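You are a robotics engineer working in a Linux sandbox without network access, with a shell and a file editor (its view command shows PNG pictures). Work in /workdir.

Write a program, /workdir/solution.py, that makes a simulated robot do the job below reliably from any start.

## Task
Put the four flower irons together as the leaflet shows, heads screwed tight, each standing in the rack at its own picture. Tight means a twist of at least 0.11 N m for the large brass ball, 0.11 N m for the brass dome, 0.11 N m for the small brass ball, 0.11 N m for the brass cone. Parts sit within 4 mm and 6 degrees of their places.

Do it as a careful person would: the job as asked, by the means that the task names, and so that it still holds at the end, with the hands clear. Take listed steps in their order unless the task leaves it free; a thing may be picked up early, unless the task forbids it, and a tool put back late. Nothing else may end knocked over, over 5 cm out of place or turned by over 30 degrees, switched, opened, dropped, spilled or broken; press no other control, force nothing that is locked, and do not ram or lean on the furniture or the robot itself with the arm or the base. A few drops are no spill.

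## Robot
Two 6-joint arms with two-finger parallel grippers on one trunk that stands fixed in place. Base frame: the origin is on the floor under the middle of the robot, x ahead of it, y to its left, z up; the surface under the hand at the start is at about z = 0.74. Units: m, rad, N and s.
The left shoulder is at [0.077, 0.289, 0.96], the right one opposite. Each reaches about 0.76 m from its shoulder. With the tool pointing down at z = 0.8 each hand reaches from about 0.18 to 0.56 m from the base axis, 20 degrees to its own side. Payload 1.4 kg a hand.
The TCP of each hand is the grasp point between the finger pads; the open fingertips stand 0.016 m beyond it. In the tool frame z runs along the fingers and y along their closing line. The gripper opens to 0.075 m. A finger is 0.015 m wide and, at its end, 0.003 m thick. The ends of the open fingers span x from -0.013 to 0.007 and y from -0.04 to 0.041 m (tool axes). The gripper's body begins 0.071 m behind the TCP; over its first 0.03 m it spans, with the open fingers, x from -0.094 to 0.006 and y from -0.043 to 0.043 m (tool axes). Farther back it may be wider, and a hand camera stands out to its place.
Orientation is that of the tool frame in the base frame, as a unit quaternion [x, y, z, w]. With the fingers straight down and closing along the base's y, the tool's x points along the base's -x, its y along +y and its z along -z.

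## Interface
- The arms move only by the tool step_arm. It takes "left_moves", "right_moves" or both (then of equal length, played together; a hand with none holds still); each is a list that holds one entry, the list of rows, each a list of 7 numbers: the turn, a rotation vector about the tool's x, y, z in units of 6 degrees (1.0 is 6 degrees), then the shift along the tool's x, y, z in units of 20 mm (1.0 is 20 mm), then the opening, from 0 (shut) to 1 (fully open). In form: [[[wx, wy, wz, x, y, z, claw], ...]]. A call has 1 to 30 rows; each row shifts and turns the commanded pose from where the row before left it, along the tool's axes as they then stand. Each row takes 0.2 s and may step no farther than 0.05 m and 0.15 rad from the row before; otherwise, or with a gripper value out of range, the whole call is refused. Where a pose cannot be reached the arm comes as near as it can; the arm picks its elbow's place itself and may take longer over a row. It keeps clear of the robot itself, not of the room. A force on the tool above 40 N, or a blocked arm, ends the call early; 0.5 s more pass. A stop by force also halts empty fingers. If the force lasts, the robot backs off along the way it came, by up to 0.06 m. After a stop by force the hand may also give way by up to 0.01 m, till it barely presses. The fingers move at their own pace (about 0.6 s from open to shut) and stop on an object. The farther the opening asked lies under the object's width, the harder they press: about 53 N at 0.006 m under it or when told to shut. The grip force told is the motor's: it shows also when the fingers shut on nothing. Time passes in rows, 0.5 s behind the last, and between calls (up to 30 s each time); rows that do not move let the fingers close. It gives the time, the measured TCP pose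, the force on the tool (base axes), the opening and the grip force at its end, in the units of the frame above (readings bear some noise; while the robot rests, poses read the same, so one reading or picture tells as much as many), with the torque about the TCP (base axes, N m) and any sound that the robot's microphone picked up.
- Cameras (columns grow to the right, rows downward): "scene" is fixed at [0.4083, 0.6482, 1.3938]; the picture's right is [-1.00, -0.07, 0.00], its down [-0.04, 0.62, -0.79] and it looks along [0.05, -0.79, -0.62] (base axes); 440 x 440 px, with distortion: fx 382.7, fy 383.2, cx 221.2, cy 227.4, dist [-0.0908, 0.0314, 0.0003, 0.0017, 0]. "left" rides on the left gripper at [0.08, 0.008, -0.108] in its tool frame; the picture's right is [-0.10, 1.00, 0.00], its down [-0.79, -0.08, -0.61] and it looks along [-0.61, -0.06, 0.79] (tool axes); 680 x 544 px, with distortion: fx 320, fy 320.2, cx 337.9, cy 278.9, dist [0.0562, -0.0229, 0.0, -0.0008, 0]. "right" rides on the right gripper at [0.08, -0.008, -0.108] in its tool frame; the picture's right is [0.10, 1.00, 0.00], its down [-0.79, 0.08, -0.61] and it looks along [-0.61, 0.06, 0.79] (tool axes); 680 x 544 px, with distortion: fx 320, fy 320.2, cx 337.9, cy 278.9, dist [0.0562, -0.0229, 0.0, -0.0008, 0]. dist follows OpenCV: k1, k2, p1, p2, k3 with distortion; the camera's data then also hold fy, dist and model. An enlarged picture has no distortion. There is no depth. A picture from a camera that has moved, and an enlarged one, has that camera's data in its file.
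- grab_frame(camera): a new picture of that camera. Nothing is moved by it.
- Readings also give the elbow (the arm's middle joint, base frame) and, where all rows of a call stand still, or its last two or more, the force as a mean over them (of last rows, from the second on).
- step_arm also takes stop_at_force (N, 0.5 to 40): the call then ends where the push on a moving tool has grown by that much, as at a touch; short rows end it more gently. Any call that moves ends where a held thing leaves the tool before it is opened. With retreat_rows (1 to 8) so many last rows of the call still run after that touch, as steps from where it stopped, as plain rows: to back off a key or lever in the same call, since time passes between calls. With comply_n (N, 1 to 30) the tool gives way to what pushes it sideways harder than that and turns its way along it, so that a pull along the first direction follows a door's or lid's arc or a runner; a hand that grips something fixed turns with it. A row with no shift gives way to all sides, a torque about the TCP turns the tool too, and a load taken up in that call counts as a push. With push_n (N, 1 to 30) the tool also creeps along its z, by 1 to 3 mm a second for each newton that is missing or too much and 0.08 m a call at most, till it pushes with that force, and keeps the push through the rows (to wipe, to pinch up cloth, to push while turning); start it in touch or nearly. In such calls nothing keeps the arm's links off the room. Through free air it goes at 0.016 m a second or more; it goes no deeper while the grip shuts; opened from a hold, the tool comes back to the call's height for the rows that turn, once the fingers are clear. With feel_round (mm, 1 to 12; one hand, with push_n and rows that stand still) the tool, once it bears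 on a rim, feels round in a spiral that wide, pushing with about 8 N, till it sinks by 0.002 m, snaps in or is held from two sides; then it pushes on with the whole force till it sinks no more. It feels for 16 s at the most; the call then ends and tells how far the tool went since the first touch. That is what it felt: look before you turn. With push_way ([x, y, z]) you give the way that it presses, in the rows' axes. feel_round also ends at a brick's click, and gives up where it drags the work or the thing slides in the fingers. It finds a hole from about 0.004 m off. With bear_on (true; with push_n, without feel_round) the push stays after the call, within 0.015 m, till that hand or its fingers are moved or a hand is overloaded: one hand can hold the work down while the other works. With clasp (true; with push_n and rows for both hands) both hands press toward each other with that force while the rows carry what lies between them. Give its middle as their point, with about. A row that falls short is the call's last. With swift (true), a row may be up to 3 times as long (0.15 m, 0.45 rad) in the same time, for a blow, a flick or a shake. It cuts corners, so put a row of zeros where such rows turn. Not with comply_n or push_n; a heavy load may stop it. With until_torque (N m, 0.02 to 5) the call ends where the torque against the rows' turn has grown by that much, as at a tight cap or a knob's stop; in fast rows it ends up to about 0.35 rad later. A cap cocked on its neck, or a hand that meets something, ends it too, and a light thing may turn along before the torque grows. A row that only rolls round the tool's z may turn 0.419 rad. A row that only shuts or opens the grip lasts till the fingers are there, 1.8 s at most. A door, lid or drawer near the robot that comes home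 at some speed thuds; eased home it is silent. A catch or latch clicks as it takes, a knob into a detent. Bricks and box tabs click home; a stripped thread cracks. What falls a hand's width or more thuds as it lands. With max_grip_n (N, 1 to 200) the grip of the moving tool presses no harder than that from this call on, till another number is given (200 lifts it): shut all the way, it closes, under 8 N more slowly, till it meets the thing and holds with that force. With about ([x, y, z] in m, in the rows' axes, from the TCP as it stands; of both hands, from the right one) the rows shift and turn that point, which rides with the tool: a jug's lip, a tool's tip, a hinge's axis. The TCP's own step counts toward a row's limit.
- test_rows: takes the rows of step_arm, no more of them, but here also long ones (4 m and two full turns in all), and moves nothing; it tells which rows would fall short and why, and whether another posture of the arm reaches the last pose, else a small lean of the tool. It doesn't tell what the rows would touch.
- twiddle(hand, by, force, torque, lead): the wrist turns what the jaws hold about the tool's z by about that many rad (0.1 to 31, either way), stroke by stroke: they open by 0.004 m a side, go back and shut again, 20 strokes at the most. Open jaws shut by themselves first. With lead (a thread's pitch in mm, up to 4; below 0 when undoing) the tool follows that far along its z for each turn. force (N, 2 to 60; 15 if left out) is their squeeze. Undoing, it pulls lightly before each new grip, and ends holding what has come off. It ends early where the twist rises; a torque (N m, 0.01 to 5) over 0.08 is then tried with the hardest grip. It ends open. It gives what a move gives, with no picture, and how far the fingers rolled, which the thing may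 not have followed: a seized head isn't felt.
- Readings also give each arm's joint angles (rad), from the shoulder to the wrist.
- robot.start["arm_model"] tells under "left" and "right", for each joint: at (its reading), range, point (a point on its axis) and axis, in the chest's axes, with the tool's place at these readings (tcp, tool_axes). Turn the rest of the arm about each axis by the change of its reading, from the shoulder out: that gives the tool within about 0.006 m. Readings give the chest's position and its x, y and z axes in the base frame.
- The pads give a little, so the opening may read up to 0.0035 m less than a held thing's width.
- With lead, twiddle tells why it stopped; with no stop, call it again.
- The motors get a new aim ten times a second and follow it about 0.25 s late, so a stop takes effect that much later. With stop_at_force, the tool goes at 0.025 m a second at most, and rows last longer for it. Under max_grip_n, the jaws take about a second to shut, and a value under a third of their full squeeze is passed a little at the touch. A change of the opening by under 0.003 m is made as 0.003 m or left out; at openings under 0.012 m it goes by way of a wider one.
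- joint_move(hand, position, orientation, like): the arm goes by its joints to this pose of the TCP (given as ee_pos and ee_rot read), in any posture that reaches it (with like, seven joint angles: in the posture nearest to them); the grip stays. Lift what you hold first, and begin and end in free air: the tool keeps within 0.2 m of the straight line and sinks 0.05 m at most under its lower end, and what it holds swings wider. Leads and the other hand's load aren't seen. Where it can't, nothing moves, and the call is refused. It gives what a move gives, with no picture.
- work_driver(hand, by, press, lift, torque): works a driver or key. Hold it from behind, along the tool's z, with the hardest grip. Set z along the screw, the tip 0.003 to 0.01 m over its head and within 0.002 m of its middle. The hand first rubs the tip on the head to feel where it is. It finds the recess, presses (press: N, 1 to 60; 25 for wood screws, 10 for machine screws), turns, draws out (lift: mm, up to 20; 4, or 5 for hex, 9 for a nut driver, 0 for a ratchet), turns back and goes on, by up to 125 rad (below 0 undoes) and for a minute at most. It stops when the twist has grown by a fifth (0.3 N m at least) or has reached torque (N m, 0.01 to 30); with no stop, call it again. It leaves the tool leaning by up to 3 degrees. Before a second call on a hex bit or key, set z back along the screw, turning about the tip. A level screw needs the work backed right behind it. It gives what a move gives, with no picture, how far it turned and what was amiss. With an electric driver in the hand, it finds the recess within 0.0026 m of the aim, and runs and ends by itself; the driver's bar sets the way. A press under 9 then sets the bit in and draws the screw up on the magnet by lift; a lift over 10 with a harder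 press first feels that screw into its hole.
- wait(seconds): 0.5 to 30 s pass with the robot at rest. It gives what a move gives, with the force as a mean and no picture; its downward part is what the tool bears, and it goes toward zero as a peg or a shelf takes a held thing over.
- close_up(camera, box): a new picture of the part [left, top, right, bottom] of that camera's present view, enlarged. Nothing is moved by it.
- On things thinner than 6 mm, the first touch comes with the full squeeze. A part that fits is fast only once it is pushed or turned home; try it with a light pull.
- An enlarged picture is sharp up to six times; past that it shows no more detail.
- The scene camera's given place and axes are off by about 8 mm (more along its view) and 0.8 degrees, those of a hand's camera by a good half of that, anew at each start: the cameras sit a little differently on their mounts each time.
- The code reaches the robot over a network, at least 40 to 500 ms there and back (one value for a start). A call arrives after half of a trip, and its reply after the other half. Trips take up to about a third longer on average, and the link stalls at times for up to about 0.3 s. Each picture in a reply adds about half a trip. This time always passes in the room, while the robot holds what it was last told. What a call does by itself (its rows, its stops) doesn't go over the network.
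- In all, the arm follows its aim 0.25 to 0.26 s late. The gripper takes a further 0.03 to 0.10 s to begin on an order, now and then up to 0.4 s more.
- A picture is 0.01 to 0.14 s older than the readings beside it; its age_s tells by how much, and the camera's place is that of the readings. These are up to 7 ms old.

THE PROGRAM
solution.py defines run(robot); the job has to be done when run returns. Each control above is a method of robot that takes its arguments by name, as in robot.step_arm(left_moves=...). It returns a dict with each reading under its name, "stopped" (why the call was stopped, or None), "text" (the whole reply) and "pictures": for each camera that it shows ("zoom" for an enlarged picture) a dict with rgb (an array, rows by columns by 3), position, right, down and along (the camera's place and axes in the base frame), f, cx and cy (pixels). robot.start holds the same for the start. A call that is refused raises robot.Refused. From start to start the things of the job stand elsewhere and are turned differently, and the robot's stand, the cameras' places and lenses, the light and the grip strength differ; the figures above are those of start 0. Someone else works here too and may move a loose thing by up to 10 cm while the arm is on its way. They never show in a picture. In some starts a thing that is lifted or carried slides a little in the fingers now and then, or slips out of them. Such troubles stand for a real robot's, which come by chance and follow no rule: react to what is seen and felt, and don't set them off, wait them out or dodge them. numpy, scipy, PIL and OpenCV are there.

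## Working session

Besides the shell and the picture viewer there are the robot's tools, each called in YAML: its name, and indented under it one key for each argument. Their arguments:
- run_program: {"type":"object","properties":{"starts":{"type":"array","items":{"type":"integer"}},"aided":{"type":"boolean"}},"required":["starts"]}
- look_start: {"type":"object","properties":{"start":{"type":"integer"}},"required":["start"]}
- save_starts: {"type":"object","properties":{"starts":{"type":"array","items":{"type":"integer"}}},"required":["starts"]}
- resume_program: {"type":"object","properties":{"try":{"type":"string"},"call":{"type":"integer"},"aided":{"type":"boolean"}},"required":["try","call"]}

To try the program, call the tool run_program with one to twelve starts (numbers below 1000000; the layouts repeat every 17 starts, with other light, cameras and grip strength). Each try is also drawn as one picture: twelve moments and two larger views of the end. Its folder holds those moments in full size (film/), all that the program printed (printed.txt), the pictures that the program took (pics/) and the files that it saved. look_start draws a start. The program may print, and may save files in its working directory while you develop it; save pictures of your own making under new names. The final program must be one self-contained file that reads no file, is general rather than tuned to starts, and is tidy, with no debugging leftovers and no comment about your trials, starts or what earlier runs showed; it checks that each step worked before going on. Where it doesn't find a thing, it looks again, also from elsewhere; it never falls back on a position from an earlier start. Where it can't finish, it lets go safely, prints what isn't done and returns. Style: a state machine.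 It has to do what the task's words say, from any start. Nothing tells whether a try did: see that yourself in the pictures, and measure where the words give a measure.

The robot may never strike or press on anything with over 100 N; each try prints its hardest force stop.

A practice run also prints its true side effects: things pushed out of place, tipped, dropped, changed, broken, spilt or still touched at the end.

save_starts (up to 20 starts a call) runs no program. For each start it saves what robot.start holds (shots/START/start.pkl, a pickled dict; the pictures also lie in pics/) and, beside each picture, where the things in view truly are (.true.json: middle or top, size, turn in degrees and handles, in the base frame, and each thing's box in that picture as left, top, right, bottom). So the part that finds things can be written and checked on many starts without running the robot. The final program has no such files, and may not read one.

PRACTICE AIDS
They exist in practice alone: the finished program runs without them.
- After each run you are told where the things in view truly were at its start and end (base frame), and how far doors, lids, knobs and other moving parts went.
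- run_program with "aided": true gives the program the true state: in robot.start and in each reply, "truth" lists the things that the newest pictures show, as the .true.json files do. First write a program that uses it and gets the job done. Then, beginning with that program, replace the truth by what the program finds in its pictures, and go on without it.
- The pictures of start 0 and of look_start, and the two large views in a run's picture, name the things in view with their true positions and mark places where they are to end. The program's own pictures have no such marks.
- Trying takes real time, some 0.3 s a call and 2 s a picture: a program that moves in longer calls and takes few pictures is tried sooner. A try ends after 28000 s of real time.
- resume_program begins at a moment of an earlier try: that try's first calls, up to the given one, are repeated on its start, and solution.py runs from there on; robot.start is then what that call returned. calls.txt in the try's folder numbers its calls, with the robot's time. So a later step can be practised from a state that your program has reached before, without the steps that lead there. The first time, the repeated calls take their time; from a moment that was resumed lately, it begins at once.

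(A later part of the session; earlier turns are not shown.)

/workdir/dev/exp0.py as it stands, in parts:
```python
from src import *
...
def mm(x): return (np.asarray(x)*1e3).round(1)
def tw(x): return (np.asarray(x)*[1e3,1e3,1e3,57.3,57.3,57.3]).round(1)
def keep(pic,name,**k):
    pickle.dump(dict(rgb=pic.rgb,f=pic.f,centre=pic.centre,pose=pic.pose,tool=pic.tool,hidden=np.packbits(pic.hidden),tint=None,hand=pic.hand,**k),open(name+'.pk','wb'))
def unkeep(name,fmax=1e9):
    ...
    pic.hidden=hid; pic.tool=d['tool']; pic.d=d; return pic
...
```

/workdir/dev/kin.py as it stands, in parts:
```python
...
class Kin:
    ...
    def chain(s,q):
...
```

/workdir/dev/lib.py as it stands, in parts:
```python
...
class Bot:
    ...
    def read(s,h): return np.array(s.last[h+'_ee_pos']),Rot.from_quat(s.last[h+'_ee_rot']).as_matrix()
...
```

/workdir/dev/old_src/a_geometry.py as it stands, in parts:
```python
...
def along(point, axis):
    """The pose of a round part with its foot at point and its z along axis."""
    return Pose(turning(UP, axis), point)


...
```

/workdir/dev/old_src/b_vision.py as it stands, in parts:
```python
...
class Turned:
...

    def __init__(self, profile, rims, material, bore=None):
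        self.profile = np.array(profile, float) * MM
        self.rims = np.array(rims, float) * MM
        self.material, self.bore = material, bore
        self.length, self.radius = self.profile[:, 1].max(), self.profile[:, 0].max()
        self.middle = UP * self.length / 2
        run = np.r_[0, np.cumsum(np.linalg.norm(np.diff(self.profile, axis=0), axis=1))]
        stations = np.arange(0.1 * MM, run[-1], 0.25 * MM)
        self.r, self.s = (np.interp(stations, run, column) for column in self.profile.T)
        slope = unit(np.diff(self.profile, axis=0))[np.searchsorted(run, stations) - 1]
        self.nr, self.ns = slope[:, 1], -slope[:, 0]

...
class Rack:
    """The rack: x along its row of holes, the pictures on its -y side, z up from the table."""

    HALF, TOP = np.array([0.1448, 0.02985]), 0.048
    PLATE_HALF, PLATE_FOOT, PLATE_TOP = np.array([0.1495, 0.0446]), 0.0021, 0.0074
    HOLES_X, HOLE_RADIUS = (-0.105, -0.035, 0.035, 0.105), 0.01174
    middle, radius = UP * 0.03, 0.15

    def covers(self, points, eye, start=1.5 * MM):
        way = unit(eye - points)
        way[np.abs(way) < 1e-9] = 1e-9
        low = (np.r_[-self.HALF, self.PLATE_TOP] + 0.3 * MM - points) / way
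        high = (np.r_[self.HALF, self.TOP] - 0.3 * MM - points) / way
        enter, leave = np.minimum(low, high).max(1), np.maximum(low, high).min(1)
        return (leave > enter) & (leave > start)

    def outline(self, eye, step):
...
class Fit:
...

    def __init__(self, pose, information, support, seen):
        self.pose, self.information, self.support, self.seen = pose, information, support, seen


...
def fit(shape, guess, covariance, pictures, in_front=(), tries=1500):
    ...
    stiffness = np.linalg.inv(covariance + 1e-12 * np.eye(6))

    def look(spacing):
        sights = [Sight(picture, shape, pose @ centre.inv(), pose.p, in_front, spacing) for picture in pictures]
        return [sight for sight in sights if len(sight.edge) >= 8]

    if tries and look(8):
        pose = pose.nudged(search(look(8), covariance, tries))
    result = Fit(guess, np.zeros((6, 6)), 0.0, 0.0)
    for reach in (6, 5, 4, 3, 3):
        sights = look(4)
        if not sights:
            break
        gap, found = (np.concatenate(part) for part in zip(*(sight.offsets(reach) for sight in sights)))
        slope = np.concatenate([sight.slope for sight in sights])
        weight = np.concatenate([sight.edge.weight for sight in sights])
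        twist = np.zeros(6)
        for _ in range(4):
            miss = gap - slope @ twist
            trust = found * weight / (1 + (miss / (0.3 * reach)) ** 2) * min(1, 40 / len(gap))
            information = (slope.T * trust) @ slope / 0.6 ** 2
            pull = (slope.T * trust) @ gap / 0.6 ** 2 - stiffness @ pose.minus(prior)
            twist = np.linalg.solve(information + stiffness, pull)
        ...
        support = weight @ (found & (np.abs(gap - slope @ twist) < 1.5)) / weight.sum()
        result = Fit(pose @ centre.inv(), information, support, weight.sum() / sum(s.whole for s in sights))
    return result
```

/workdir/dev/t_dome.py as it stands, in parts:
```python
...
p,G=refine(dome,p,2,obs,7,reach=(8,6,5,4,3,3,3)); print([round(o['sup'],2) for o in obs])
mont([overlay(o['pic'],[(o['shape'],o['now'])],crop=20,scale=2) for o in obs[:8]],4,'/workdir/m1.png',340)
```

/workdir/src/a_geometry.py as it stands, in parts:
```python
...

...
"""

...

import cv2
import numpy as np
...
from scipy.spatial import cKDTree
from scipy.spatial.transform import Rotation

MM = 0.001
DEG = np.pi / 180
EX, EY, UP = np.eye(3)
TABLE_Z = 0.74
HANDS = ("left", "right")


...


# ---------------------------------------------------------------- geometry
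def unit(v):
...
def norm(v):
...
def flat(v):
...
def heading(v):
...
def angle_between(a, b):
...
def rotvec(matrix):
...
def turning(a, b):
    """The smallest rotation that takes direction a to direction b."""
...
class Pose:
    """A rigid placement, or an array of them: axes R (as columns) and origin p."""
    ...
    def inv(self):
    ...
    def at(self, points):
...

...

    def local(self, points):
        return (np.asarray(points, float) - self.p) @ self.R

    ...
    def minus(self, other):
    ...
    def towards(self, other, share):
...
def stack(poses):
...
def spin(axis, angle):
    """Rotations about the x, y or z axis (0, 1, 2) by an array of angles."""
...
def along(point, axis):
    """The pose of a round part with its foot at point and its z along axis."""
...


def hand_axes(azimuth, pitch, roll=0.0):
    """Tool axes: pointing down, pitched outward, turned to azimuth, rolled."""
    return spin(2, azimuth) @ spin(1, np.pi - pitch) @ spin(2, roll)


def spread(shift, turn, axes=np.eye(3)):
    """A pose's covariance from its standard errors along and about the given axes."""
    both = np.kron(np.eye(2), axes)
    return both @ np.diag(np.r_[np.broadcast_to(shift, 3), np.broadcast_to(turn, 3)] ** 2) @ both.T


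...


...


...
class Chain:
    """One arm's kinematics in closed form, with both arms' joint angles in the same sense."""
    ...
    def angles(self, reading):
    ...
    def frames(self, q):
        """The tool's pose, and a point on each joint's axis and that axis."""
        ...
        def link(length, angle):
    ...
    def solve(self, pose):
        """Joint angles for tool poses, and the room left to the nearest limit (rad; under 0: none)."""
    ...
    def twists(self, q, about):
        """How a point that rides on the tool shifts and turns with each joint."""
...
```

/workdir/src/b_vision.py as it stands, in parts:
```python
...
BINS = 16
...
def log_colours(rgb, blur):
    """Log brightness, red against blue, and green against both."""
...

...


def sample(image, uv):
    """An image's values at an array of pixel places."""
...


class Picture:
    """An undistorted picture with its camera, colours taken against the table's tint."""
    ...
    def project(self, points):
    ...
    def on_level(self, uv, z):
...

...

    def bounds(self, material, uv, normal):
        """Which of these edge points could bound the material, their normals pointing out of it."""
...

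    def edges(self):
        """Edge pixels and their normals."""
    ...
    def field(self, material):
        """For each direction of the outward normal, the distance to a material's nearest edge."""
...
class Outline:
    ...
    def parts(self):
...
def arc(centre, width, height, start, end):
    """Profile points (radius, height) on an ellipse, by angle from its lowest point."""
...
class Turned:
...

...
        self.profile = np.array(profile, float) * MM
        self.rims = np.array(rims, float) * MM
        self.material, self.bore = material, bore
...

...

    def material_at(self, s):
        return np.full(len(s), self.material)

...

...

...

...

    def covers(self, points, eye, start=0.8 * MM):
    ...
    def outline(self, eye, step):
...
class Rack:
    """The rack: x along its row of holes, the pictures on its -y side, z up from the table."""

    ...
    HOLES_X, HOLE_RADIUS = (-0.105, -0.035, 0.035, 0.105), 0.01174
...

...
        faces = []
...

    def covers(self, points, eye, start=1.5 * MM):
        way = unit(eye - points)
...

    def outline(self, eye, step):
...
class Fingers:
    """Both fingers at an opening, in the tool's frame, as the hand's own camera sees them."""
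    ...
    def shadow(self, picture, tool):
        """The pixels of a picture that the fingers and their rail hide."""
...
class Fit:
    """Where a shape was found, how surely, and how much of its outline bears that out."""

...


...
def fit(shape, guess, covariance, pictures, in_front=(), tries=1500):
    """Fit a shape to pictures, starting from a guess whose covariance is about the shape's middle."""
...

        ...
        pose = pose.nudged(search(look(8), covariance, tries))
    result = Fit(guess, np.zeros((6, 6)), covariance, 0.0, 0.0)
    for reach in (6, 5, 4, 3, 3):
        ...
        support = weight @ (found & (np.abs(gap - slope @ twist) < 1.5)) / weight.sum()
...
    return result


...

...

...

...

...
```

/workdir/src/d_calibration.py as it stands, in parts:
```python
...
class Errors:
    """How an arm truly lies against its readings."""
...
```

```bash
cd /workdir && python3 - <<'E'
import re
def sub(f,a,b,n=1):
    s=open(f).read(); assert s.count(a)>=1,(f,a); open(f,'w').write(s.replace(a,b,n))
g='src/a_geometry.py'
sub(g,'''import cv2
import numpy as np
from scipy.spatial.transform import Rotation
''','''"""Puts four flower irons together and stands each in the rack at its picture.

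The hand cameras are calibrated on the rack and the table is searched for the parts. Handles go into the
rack and guards onto their shafts. Each head is set on its shaft, then one hand lifts the iron out and the
other screws the head tight, and the iron goes back. Job, at the end of the file, is the state machine.
"""

from collections import Counter
from enum import Enum, auto
from functools import cached_property

import cv2
import numpy as np
from scipy.sparse.csgraph import dijkstra
from scipy.spatial import cKDTree
from scipy.spatial.transform import Rotation
''')
sub(g,'''HANDS = ("left", "right")

''','''HANDS = ("left", "right")


class Trouble(Exception):
    """A step did not go as it should."""

''')
sub(g,'''    def local(self, points):''','''    def each(self, points):
        """The same points, placed by each pose of an array."""
        return points @ np.swapaxes(self.R, -1, -2) + self.p[..., None, :]

    def local(self, points):''')
sub(g,'''    return Pose(turning(UP, axis), point)
''','''    return Pose(spin(2, heading(axis)) @ spin(1, angle_between(UP, axis)), point)
''')
sub(g,'''    return spin(2, azimuth) @ spin(1, np.pi - pitch) @ spin(2, roll)
''','''    return spin(2, azimuth) @ spin(1, np.pi - pitch) @ spin(2, roll)


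def spread(shift, turn, axes=np.eye(3)):
    """A pose's covariance from its standard errors along and about the given axes."""
    both = np.kron(np.eye(2), axes)
    return both @ np.diag(np.r_[np.broadcast_to(shift, 3), np.broadcast_to(turn, 3)] ** 2) @ both.T


def levered(covariance, lever):
    """A pose's covariance at a point this far from where it was given."""
    carry = np.block([[np.eye(3), np.cross(lever, np.eye(3))], [np.zeros((3, 3)), np.eye(3)]])
    return carry @ covariance @ carry.T


def fuse(estimates):
    """The best estimate, and its covariance, from pairs of a value and its covariance."""
    covariance = np.linalg.inv(sum(np.linalg.inv(doubt) for _, doubt in estimates))
    return covariance @ sum(np.linalg.solve(doubt, value) for value, doubt in estimates), covariance
''')
v='src/b_vision.py'
sub(v,'''def spread(shift, turn, axes=np.eye(3)):
    """A pose's covariance from its standard errors along and about the given axes."""
    both = np.kron(np.eye(2), axes)
    return both @ np.diag(np.r_[np.broadcast_to(shift, 3), np.broadcast_to(turn, 3)] ** 2) @ both.T


''','')
sub(v,'''    def bounds(self, material, uv, normal):''','''    def bare(self):
        """Which pixels show bare table: wide, smooth patches of its colour."""
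        _, warm, green = cv2.split(cv2.GaussianBlur(self.colours, (0, 0), 1.5))
        smooth = ((np.abs(warm) < 0.2) & (np.abs(green) < 0.07) & (self.hidden == 0)).astype(np.uint8)
        col, row = self.edges()[0].T
        marks = np.zeros_like(smooth)
        marks[row, col] = 1
        smooth[cv2.dilate(marks, np.ones((5, 5))) > 0] = 0
        _, labels = cv2.connectedComponents(cv2.morphologyEx(smooth, cv2.MORPH_OPEN, disc(7)), connectivity=4)
        area = np.bincount(labels.ravel()) + 1
        tone, light = (np.bincount(labels.ravel(), part.ravel()) / area for part in (warm, self.colours[..., 0]))
        plain = (area > 1500) & (np.abs(tone) < 0.1) & (light > np.median(self.colours[self.hidden == 0, 0]) - 0.5)
        return (plain[labels] & (labels > 0)).astype(np.float32)

    def bounds(self, material, uv, normal):''')
sub(v,'''def sample(image, uv):''','''def disc(size):
    return cv2.getStructuringElement(cv2.MORPH_ELLIPSE, (size, size))


def sample(image, uv):''')
sub(v,'''    def __init__(self, profile, rims, material, bore=None):
        self.profile = np.array(profile, float) * MM
''','''    def __init__(self, name, profile, rims, material, bore=None):
        self.name = name
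        self.profile = np.array(profile, float) * MM
''')
sub(v,'''    def material_at(self, s):
        return np.full(len(s), self.material)
''','''    def material_at(self, s):
        return np.full(len(s), self.material)

    def lowest(self, tilt):
        """How far the part's lowest point lies over its foot at this tilt."""
        return float((self.profile @ [-np.sin(tilt), np.cos(tilt)]).min())

    def resting(self, place, tilt, bearing):
        """The part's pose when it rests, so tilted and turned, with its middle over a place."""
        R = spin(2, bearing) @ spin(1, tilt)
        return Pose(R, place - flat(R @ self.middle) - UP * self.lowest(tilt))

    def surface(self, spacing):
        rings, stride = [], int(spacing / (0.25 * MM))
        for radius, height in np.r_[np.c_[self.r, self.s][::stride], self.rims]:
            turn = np.linspace(0, 2 * np.pi, 2 + int(2 * np.pi * radius / spacing), endpoint=False)
            rings.append(np.c_[radius * np.cos(turn), radius * np.sin(turn), height + 0 * turn])
        return np.concatenate(rings)

    @cached_property
    def skin(self):
        return self.surface(3 * MM)
''')
sub(v,'''    middle, radius = UP * 0.03, 0.15

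''','''    name, middle, radius = "rack", UP * 0.03, 0.15

    @cached_property
    def skin(self):
        faces = []
        for half, top in ((self.HALF, self.TOP), (self.PLATE_HALF, self.PLATE_TOP)):
            low, high = np.r_[-half, 0], np.r_[half, top]
            grid = np.stack(np.meshgrid(*(np.linspace(a, b, 2 + int((b - a) / 0.004)) for a, b in zip(low, high))), -1)
            faces.append(grid[np.isclose(np.abs(grid), high).any(-1)])
        return np.concatenate(faces)

''')
sub(v,'''    def __init__(self, pose, information, support, seen):
        self.pose, self.information, self.support, self.seen = pose, information, support, seen
''','''    def __init__(self, pose, information, covariance, support, seen):
        self.pose, self.information, self.covariance = pose, information, covariance
        self.support, self.seen = support, seen
''')
sub(v,'Fit(guess, np.zeros((6, 6)), 0.0, 0.0)','Fit(guess, np.zeros((6, 6)), covariance, 0.0, 0.0)')
sub(v,'''        result = Fit(pose @ centre.inv(), information, support, weight.sum() / sum(s.whole for s in sights))
    return result
''','''        result = Fit(pose @ centre.inv(), information, np.linalg.inv(information + stiffness), support,
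                     weight.sum() / sum(sight.whole for sight in sights))
    return result


class Silhouettes:
    """A round part's outlines from all sides, for trying many poses at once."""

    STEP, POINTS = 6 * DEG, 56

    def __init__(self, shape):
        self.shape, points, normals, own = shape, [], [], []
        for angle in np.arange(0.01, np.pi + self.STEP, self.STEP):
            edge = shape.outline(shape.middle + 0.3 * spin(1, min(angle, np.pi - 0.01)) @ UP, 1 * MM)
            run = np.cumsum(edge.weight)
            edge = edge[np.searchsorted(run, np.linspace(0, 0.999 * run[-1], self.POINTS))]
            points.append(edge.points - shape.middle)
            normals.append(edge.normals)
            own.append(edge.material == shape.material)
        self.points, self.normals, self.own = np.float32(points), np.float32(normals), np.array(own)

    def score(self, picture, middles, axes, blur):
        """The share of the outline that meets edges, with the part's middle and axis placed so."""
        middles, axes = picture.pose.local(middles), axes @ picture.pose.R
        cosine = -(unit(middles) * axes).sum(-1)
        side = np.rint(np.arccos(np.clip(cosine, -1, 1)) / self.STEP).astype(int)
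        toward = unit(-unit(middles) - cosine[:, None] * axes + 1e-9)
        frame = np.float32(np.stack([toward, np.cross(axes, toward), axes], 1))
        local, normal = self.points[side] @ frame + np.float32(middles[:, None]), self.normals[side] @ frame
        uv = local[..., :2] / local[..., 2:] * picture.f + picture.centre
        col, row = np.moveaxis(np.clip(uv + 0.5, 0, picture.size - 1).astype(int), -1, 0)
        layer = np.rint(np.arctan2(normal[..., 1], normal[..., 0]) * BINS / 2 / np.pi).astype(int) % BINS
        gaps = np.where(self.own[side], picture.field(self.shape.material)[layer, row, col],
                        picture.field("any")[layer, row, col])
        return np.exp(-0.5 * (np.arange(256) / blur) ** 2)[gaps].mean(1)

    def scan(self, picture, tilts, allowed, count):
        """The likeliest resting poses with the middle on allowed pixels, as (score, pose), the best first."""
        shape, found = self.shape, []
        scale = picture.f / np.median(np.linalg.norm(picture.on_level(np.argwhere(allowed)[::20, ::-1], TABLE_Z)
                                                     - picture.pose.p, axis=1))
        stride = max(2, round(scale * 0.03 * shape.length + scale * 0.7 * MM))
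        uv = np.argwhere(allowed[::stride, ::stride])[:, ::-1] * stride
        for tilt in tilts if len(uv) else ():
            rise = shape.middle[2] * np.cos(tilt) - shape.lowest(tilt)
            middles = picture.on_level(uv, TABLE_Z + 4 * MM + rise)
            bearings = np.linspace(0, 2 * np.pi, 1 + int(np.sin(tilt) * (14 + 400 * shape.length)), endpoint=False)
            axes = spin(2, bearings) @ spin(1, tilt) @ UP
            scores = np.array([np.concatenate([self.score(picture, part, axis + 0 * part, 0.8 + 0.5 * stride)
                                               for part in np.array_split(middles, 1 + len(middles) // 4000)])
                               for axis in axes])
            for _ in range(count):
                turn, spot = np.unravel_index(scores.argmax(), scores.shape)
                place = along(middles[spot] - axes[turn] * shape.middle[2], axes[turn])
                found.append((scores[turn, spot], place))
                scores[np.ix_(axes @ axes[turn] > 0.7, np.linalg.norm(middles - middles[spot], axis=1) < 0.015)] = 0
        return sorted(found, key=lambda pair: -pair[0])[:count]
''')
E
cat > src/c_parts.py <<'E'


# ---------------------------------------------------------------- the parts

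class Grips:
    """Ways to hold a round part: height on its axis and depth in the fingers (mm), slant (degrees), cost."""

    TURNS = np.arange(0, 360, 10) * DEG

    def __init__(self, force, ways):
        height, depth, slant, self.cost = np.array(ways, float).T
        axes = hand_axes(self.TURNS, slant[:, None] * DEG)
        self.force, self.heights = force, height * MM
        self.tools = Pose(axes, MM * (UP * height[:, None, None] - axes[..., 2] * depth[:, None, None]))


class Part(Turned):
    """A kind of part: its shape, its weight (N), the tilts at which it rests (degrees) and its grips."""

    def __init__(self, name, profile, rims, material, bore, weight, rests, grips):
        super().__init__(name, profile, rims, material, bore)
        self.weight, self.rests, self.grips = weight, np.array(rests) * DEG, grips

    @cached_property
    def silhouettes(self):
        return Silhouettes(self)


class Handle(Part):
    """A wooden handle with its steel shaft, and the heights on it at which guard and head sit."""

    SHOULDER, THREAD_START, THREAD_END = 0.099, 0.1375, 0.1335

    def material_at(self, s):
        return np.where(s < self.SHOULDER + 0.1 * MM, "wood", "grey")


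class Head(Part):
    """A brass head, which is held by its widest band."""

    def __init__(self, name, top, rims, band, weight, rests):
        ways = [(band, depth, slant, cost + (slant < 0) + abs(abs(slant) - 50) / 100)
                for depth, cost in ((3, 0), (6, 0.3), (9, 0.9)) for slant in range(-120, 121, 10)]
        super().__init__(name, [(0, 0), (7.74, 0), (7.74, 11)] + top, [(7.74, 0), (7.74, 11), *rims], "brass",
                         (3.28, 0), weight, rests, Grips(30, ways))
        self.band = band * MM


RACK = Rack()
HANDLE = Handle("handle",
                [(0, 0), (8.75, 0), (11.35, 3.1), (11.4, 49.7), (9.8, 66.2), (11.4, 82.6), (11.3, 95), (8, 99),
                 (2.6, 99.01), (2.6, 137.4), (1.3, 139), (0, 139.01)], [(8.75, 0), (8, 99), (1.3, 139)], "wood",
                None, 0.4, [90],
                Grips(40, [(height, 10.5, side * slant, cost) for height, cost in ((60, 0), (88, 1.5))
                           for side in (1, -1) for slant in range(54, 127, 4)]))
GUARD = Part("guard", [(0, 0), (14.1, 0), (14.1, 1.75), (6.05, 1.76), (6.05, 33.9), (0, 33.91)],
             [(14.1, 0), (14.1, 1.75), (6.05, 33.9)], "grey", (3.56, 33.9), 0.15, [0, 104],
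             Grips(30, [(25, depth, slant, cost + (slant < 0) + abs(abs(slant) - 45) / 100)
                        for depth, cost in ((4, 0), (10, 0.9)) for slant in range(-120, 121, 10)]))
HEADS = (Head("large brass ball", arc(26.57, 15.85, 15.85, 11, 180), [], 26.57, 1.55, [73, 0]),
         Head("brass dome", [(5.05, 11.01), (6.05, 16.5), (15.03, 18.25), (15.03, 20.4), (12.95, 24.55),
                             (9.1, 27.8), (0, 29.2)], [(15.03, 18.25)], 19.3, 0.72, [68, 0, 117, 161]),
         Head("small brass ball", arc(19.87, 9.33, 9.33, 18.2, 180), [], 19.87, 0.46, [85, 0]),
         Head("brass cone", [(3.9, 11.01), (10.4, 15), (10.35, 19.1), (2.5, 40.9), (1.25, 42), (0, 42.4)],
              [(10.4, 15)], 17, 0.6, [110, 0, 85]))
IRON_GRIPS = Grips(25, [(60, 12, 73, 0), (60, 12, 70, 0), (56, 12, 68, 0.3), (52, 12, 65, 0.8), (50, 12, 62, 1.5)])
E
cat > src/e_arm.py <<'E'


# ---------------------------------------------------------------- the arms

class Link:
    """The robot's calls, and its newest readings."""

    def __init__(self, robot):
        self.robot, self.readings = robot, dict(robot.start)

    def call(self, name, **arguments):
        try:
            reply = getattr(self.robot, name)(**arguments)
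        except self.robot.Refused as refusal:
            raise Trouble(f"{name} was refused: {refusal}") from None
        self.readings.update(reply)
        return reply


class Arm:
    """One arm: moves its tool to true poses, works its fingers and takes its pictures."""

    OPEN = 0.075
    BAND = np.array([2.0, 5.5, 3.0, 3.0, 3.0, 3.5]) * 1e-3
    STIFFNESS = np.array([80, 80, 80, 10, 10, 10])
    FINGER = MM * np.array([(x, r, z, r) for z, r, xs in (
        (14, 2, (5, 0, -4)), (8, 2.5, (5, -3, -11)), (0, 3, (4, -7, -18)), (-10, 4, (3, -12, -27)),
        (-22, 5.5, (2, -18, -38)), (-36, 8, (-1, -26, -52)), (-52, 12, (-5, -30, -55, -82))) for x in xs])
    BODY = MM * np.array([(x, y, -73.5, 14) for x in (-82, -57, -31, -6) for y in (-32, -11, 11, 32)]
                         + [(-44, 0, z, 31) for z in (-110, -135, -160, -185)]
                         + [(86, 0, -118, 20), (50, 0, -130, 12), (15, 0, -135, 12)])

    def __init__(self, link, name):
        self.link, self.name, self.side = link, name, 1 if name == "left" else -1
        self.chain = Chain(link.readings["arm_model"][name], np.array(link.readings["chest position"]))
        self.errors = Errors(self.chain)
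        self.mount, self.tint = Pose(), np.zeros(2)
        self.q, self.swing = self.chain.angles(self.reading("joint angles")), 0.0
        self.aim, self.slack, self.claw = self.q, np.zeros(6), 1.0
        self.riders, self.weight = [], 0.0
        self.update()

    def reading(self, what):
        return self.link.readings[f"{self.name}_{what}"]

    def update(self):
        q = self.chain.angles(self.reading("joint angles"))
        told = self.chain.pose(q).p
        q = q + np.linalg.pinv(self.chain.twists(q, told)[:3]) @ (self.reading("ee_pos") - told)
        self.swing = float(np.clip(self.swing + (q[0] - self.q[0]) / (0.1 * DEG), -1, 1))
        self.q = q

    @property
    def pose(self):
        return self.errors.pose(self.q, self.swing)

    @property
    def width(self):
        return self.reading("grip_width")

    @property
    def load(self):
        return self.riders[0] if self.riders else None

    def bulk(self, q, width):
        """Balls that fill the arm at these readings, the seven of its long links last: centres and radii."""
        finger = self.FINGER + [0, width / 2, 0, 0]
        hand = np.r_[finger, finger * [1, -1, 1, 1], self.BODY]
        _, points, axes = self.chain.frames(q)
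        shoulder, elbow, wrist, centre = (points[..., k, :] for k in (1, 2, 3, 4))
        links = [centre - 0.062 * axes[..., 4, :], centre, wrist]
        links += [elbow + share * (wrist - elbow) for share in (0.8, 0.6, 0.4, 0.2, 0)]
        links += [elbow + share * (shoulder - elbow) for share in (0.25, 0.5)]
        centres = np.concatenate([self.errors.pose(q).each(hand[:, :3]), np.stack(links, -2)], -2)
        return centres, np.r_[hand[:, 3], 0.033, 0.033, np.full(8, 0.042)]

    def droop(self, q):
        """How far the load's weight pulls the soft joints from their command."""
        tool, points, axes = self.chain.frames(q)
        return self.weight * np.cross(axes, tool.p[..., None, :] - points)[..., 2] / self.STIFFNESS

    def play(self, path, **options):
        """Take the command along a path of joint readings."""
        path = np.r_[[self.aim], path]
        poses = self.chain.pose(path)
        steps = poses[:-1].inv() @ poses[1:]
        rows = np.c_[rotvec(steps.R) / (6 * DEG), steps.p / 0.02, np.full(len(path) - 1, self.claw)]
        for first in range(0, len(rows), 30):
            reply = self.link.call("step_arm", **{f"{self.name}_moves": [rows[first:first + 30].tolist()]}, **options)
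            self.update()
            if reply["stopped"] or "out of reach" in reply["text"]:
                self.aim, self.slack = self.q, np.zeros(6)
                if not reply["stopped"]:
                    self.link.call("joint_move", hand=self.name, position=self.reading("ee_pos"),
                                   orientation=self.reading("ee_rot"), like=self.reading("joint angles"))
                    self.update()
                raise Trouble(reply["stopped"] or f"the {self.name} hand fell short")
        for change in np.diff(path, axis=0):
            self.slack = np.clip(self.slack + change, -self.BAND, self.BAND)
        self.aim = path[-1]

    def paced(self, path, pace, turn):
        """A dense path thinned to rows of at most this shift and turn, eased at both ends."""
        poses = self.chain.pose(path)
        steps = poses[:-1].inv() @ poses[1:]
        cost = np.maximum(np.linalg.norm(steps.p, axis=1) / pace, np.linalg.norm(rotvec(steps.R), axis=1) / turn)
        run = np.r_[0, np.cumsum(np.maximum(cost, np.abs(np.diff(path, axis=0)).max(1) / 0.2) + 1e-9)]
        count = int(np.ceil(run[-1]))
        lengths = np.r_[0.3, 0.7, np.ones(count - 2), 0.7, 0.3] if count > 2 else np.ones(count)
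        marks = np.cumsum(lengths) / lengths.sum() * run[-1]
        return np.array([np.interp(marks, run, column) for column in path.T]).T

    def sweep(self, corners):
        """Move the joints in straight lines through these readings; more gently with a load."""
        corners = np.r_[[self.aim], corners + self.droop(corners)]
        pace, turn = (0.025, 0.10) if self.load else (0.04, 0.135)
        self.play(np.concatenate([self.paced(np.linspace(a, b, 40), pace, turn) for a, b in zip(corners, corners[1:])]))

    def readings_for(self, poses):
        path, room = self.errors.solve(stack(poses))
        if room[1:].min() < min(room[0], 0.005):
            raise Trouble(f"the {self.name} hand cannot reach there")
        return path

    def follow(self, poses, pace=0.02, turn=0.13):
        """Move the tool through true poses, the command leading by the joints' friction."""
        path, slack, commands = self.readings_for(poses), self.slack, [self.aim]
        for change, q in zip(np.diff(path, axis=0), path[1:]):
            slack = np.clip(slack + 2 * change, -self.BAND, self.BAND)
            commands.append(q + slack + self.droop(q))
        self.play(self.paced(np.array(commands), pace, turn))

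    def glide(self, goal, pace=0.008):
        """Move the tool in a straight line to a true pose."""
        start = self.pose
        self.follow([start.towards(goal, share) for share in np.linspace(0, 1, 12)], pace, 0.08)

    def nudge(self, goal, pace=0.004):
        """Move the command by as much as the tool is from a near goal, taking up the joints' slack."""
        start, shares = self.pose, np.linspace(0, 1, 8)
        path = self.readings_for([start.towards(goal, share) for share in shares])
        change = path[-1] - path[0]
        take_up = np.clip(np.abs(change) / 1.5e-3, 0, 1) ** 2 * (self.BAND * np.sign(change) - self.slack)
        path = path + self.droop(path)
        self.play(self.paced(self.aim + path - path[0] + 0.7 * np.outer(np.minimum(2 * shares, 1), take_up), pace, 0.04))

    def settle(self, goal, within=1.2 * MM, tries=4):
        """Correct the tool till it is read at the goal; tells how far off it still is."""
        for _ in range(tries):
            miss = goal.minus(self.pose)
            if norm(miss[:3]) < within and norm(miss[3:]) < 1.2 * DEG:
                break
            self.nudge(goal)
        return norm(goal.p - self.pose.p)

    def bear(self, weight):
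        """Take up a weight from what it rests on, or hand it over."""
        before = self.droop(self.q)
        self.weight, slack = weight, self.slack
        self.play(self.paced(np.linspace(self.aim, self.aim + self.droop(self.q) - before, 4), 0.006, 0.04))
        self.slack = slack

    def open(self, width):
        self.claw = float(np.clip(width / self.OPEN, 0, 1))
        self.play([self.aim])

    def shut(self, force):
        self.claw = 0.0
        self.play([self.aim], max_grip_n=force)

    def develop(self, data):
        picture = Picture(data, self.tint)
        picture.hand, picture.joints, picture.swing, picture.tool = self.name, self.q, self.swing, self.pose
        picture.pose = picture.tool @ self.mount @ self.chain.pose(self.q).inv() @ picture.told
        picture.hidden |= Fingers(self.width).shadow(picture, picture.tool)
        return picture

    def look(self):
        data = self.link.call("grab_frame", camera=self.name)["pictures"][self.name]
        self.update()
        return self.develop(data)

    def zoom(self, points, margin):
        """An enlarged picture that holds these points with a margin (m) round them."""
        local = (self.pose @ self.lens).local(points)
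        depth = np.maximum(local[:, 2:], 0.03)
        uv = np.clip(local[:, :2] / depth * self.focal + self.centre, 0, self.size)
        half = np.ptp(uv, axis=0) / 2 + margin * self.focal / depth.min()
        least = max(1 / 6, 0.2 * MM * self.focal / depth.min())
        half = np.clip((half / self.centre).max(), least, 0.95) * self.size / 2
        middle = np.clip((uv.min(0) + uv.max(0)) / 2, half, self.size - half)
        box = np.rint(np.r_[middle - half, middle + half]).tolist()
        data = self.link.call("close_up", camera=self.name, box=box)["pictures"]["zoom"]
        self.update()
        return self.develop(data)

    def sees(self, cameras, points):
        """Which points each of these camera poses has in the part of its picture that is free of the fingers."""
        local = cameras.inv().each(points)
        uv = local[..., :2] / np.maximum(local[..., 2:], 1e-3) * self.focal + self.centre
        return np.all((uv > [0.08, 0.05] * self.size) & (uv < [0.92, 0.40] * self.size), -1)

    def find_fingers(self, data):
        """Learn the picture's tint, and where the camera sits, from the open fingers."""
        colours = log_colours(np.ascontiguousarray(data["rgb"]), 1)
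        rows, cols = colours.shape[:2]
        body = colours[int(0.82 * rows):int(0.95 * rows), int(0.3 * cols):int(0.7 * cols), 1:]
        self.tint = np.median(body, (0, 1)) + [0.13, 0.035]
        picture = Picture(data, self.tint)
        picture.pose = self.chain.pose(self.q).inv() @ picture.told
        found = fit(Fingers(self.width), Pose(), spread(4 * MM, 0.4 * DEG), [picture], tries=3000)
        self.mount = found.pose.inv()
        self.lens = self.mount @ picture.pose
        self.focal, self.centre, self.size = picture.f, picture.centre, picture.size
        return found.support
E
cat > dev/t_stops.py <<'E'
from exp0 import *
out=[]
for k in range(35,42):
    pic=unkeep('/workdir/runs/009_start2/part_%02d.pk'%k); t=pic.d['thing']
    ax=spin(2,(t['yaw']+90)*DEG)@EX
    F=fit(HANDLE,along(np.array(t['centre'])-ax*0.0695,ax),spread([5*MM,5*MM,2*MM],[.5*DEG,.5*DEG,2*DEG]),[pic]); P=along(F.pose.p,F.pose.axis)
    s,y=np.meshgrid(np.arange(-10,120,0.2),np.arange(-25,25,0.2))
    pts=P.at(np.dstack([0*s+2.5,y,s])*MM); im=sample(np.ascontiguousarray(pic.rgb[...,::-1]),pic.project(pts)).copy()
    for g in range(0,120,10): cv2.line(im,((g+10)*5,0),((g+10)*5,14),(0,0,255),1); cv2.putText(im,str(g),((g+10)*5+2,24),0,0.35,(0,0,255))
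    out.append(im); print(round(F.support,2),F.pose.axis)
cv2.imwrite('/workdir/m1.png',np.vstack([np.hstack(out[0:2]),np.hstack(out[2:4]),np.hstack(out[4:6])]))
E
cd dev && python3 - <<'E'
s=open('exp.py').read()
a=s.index('def keep('); b=s.index("SH={")
open('exp0.py','w').write('from src import *\nimport time,os\ndef mm(x): return (np.asarray(x)*1e3).round(1)\ndef tw(x): return (np.asarray(x)*[1e3,1e3,1e3,57.3,57.3,57.3]).round(1)\n'+s[a:b]+"SH={'iron handle':HANDLE,'heat guard':GUARD,**{h.name:h for h in HEADS}}\n")
E
python3 t_stops.py
```

```text
0.77 [ 0.9957 -0.0876 -0.0293]
0.86 [ 0.9956 -0.0932 -0.0114]
0.79 [ 0.9974 -0.0718  0.0021]
0.87 [ 0.9977 -0.0672  0.0073]
0.8 [ 0.9968 -0.0802 -0.0026]
0.99 [ 0.9965 -0.0836 -0.0016]
0.87 [ 0.9967 -0.0811  0.0001]
```

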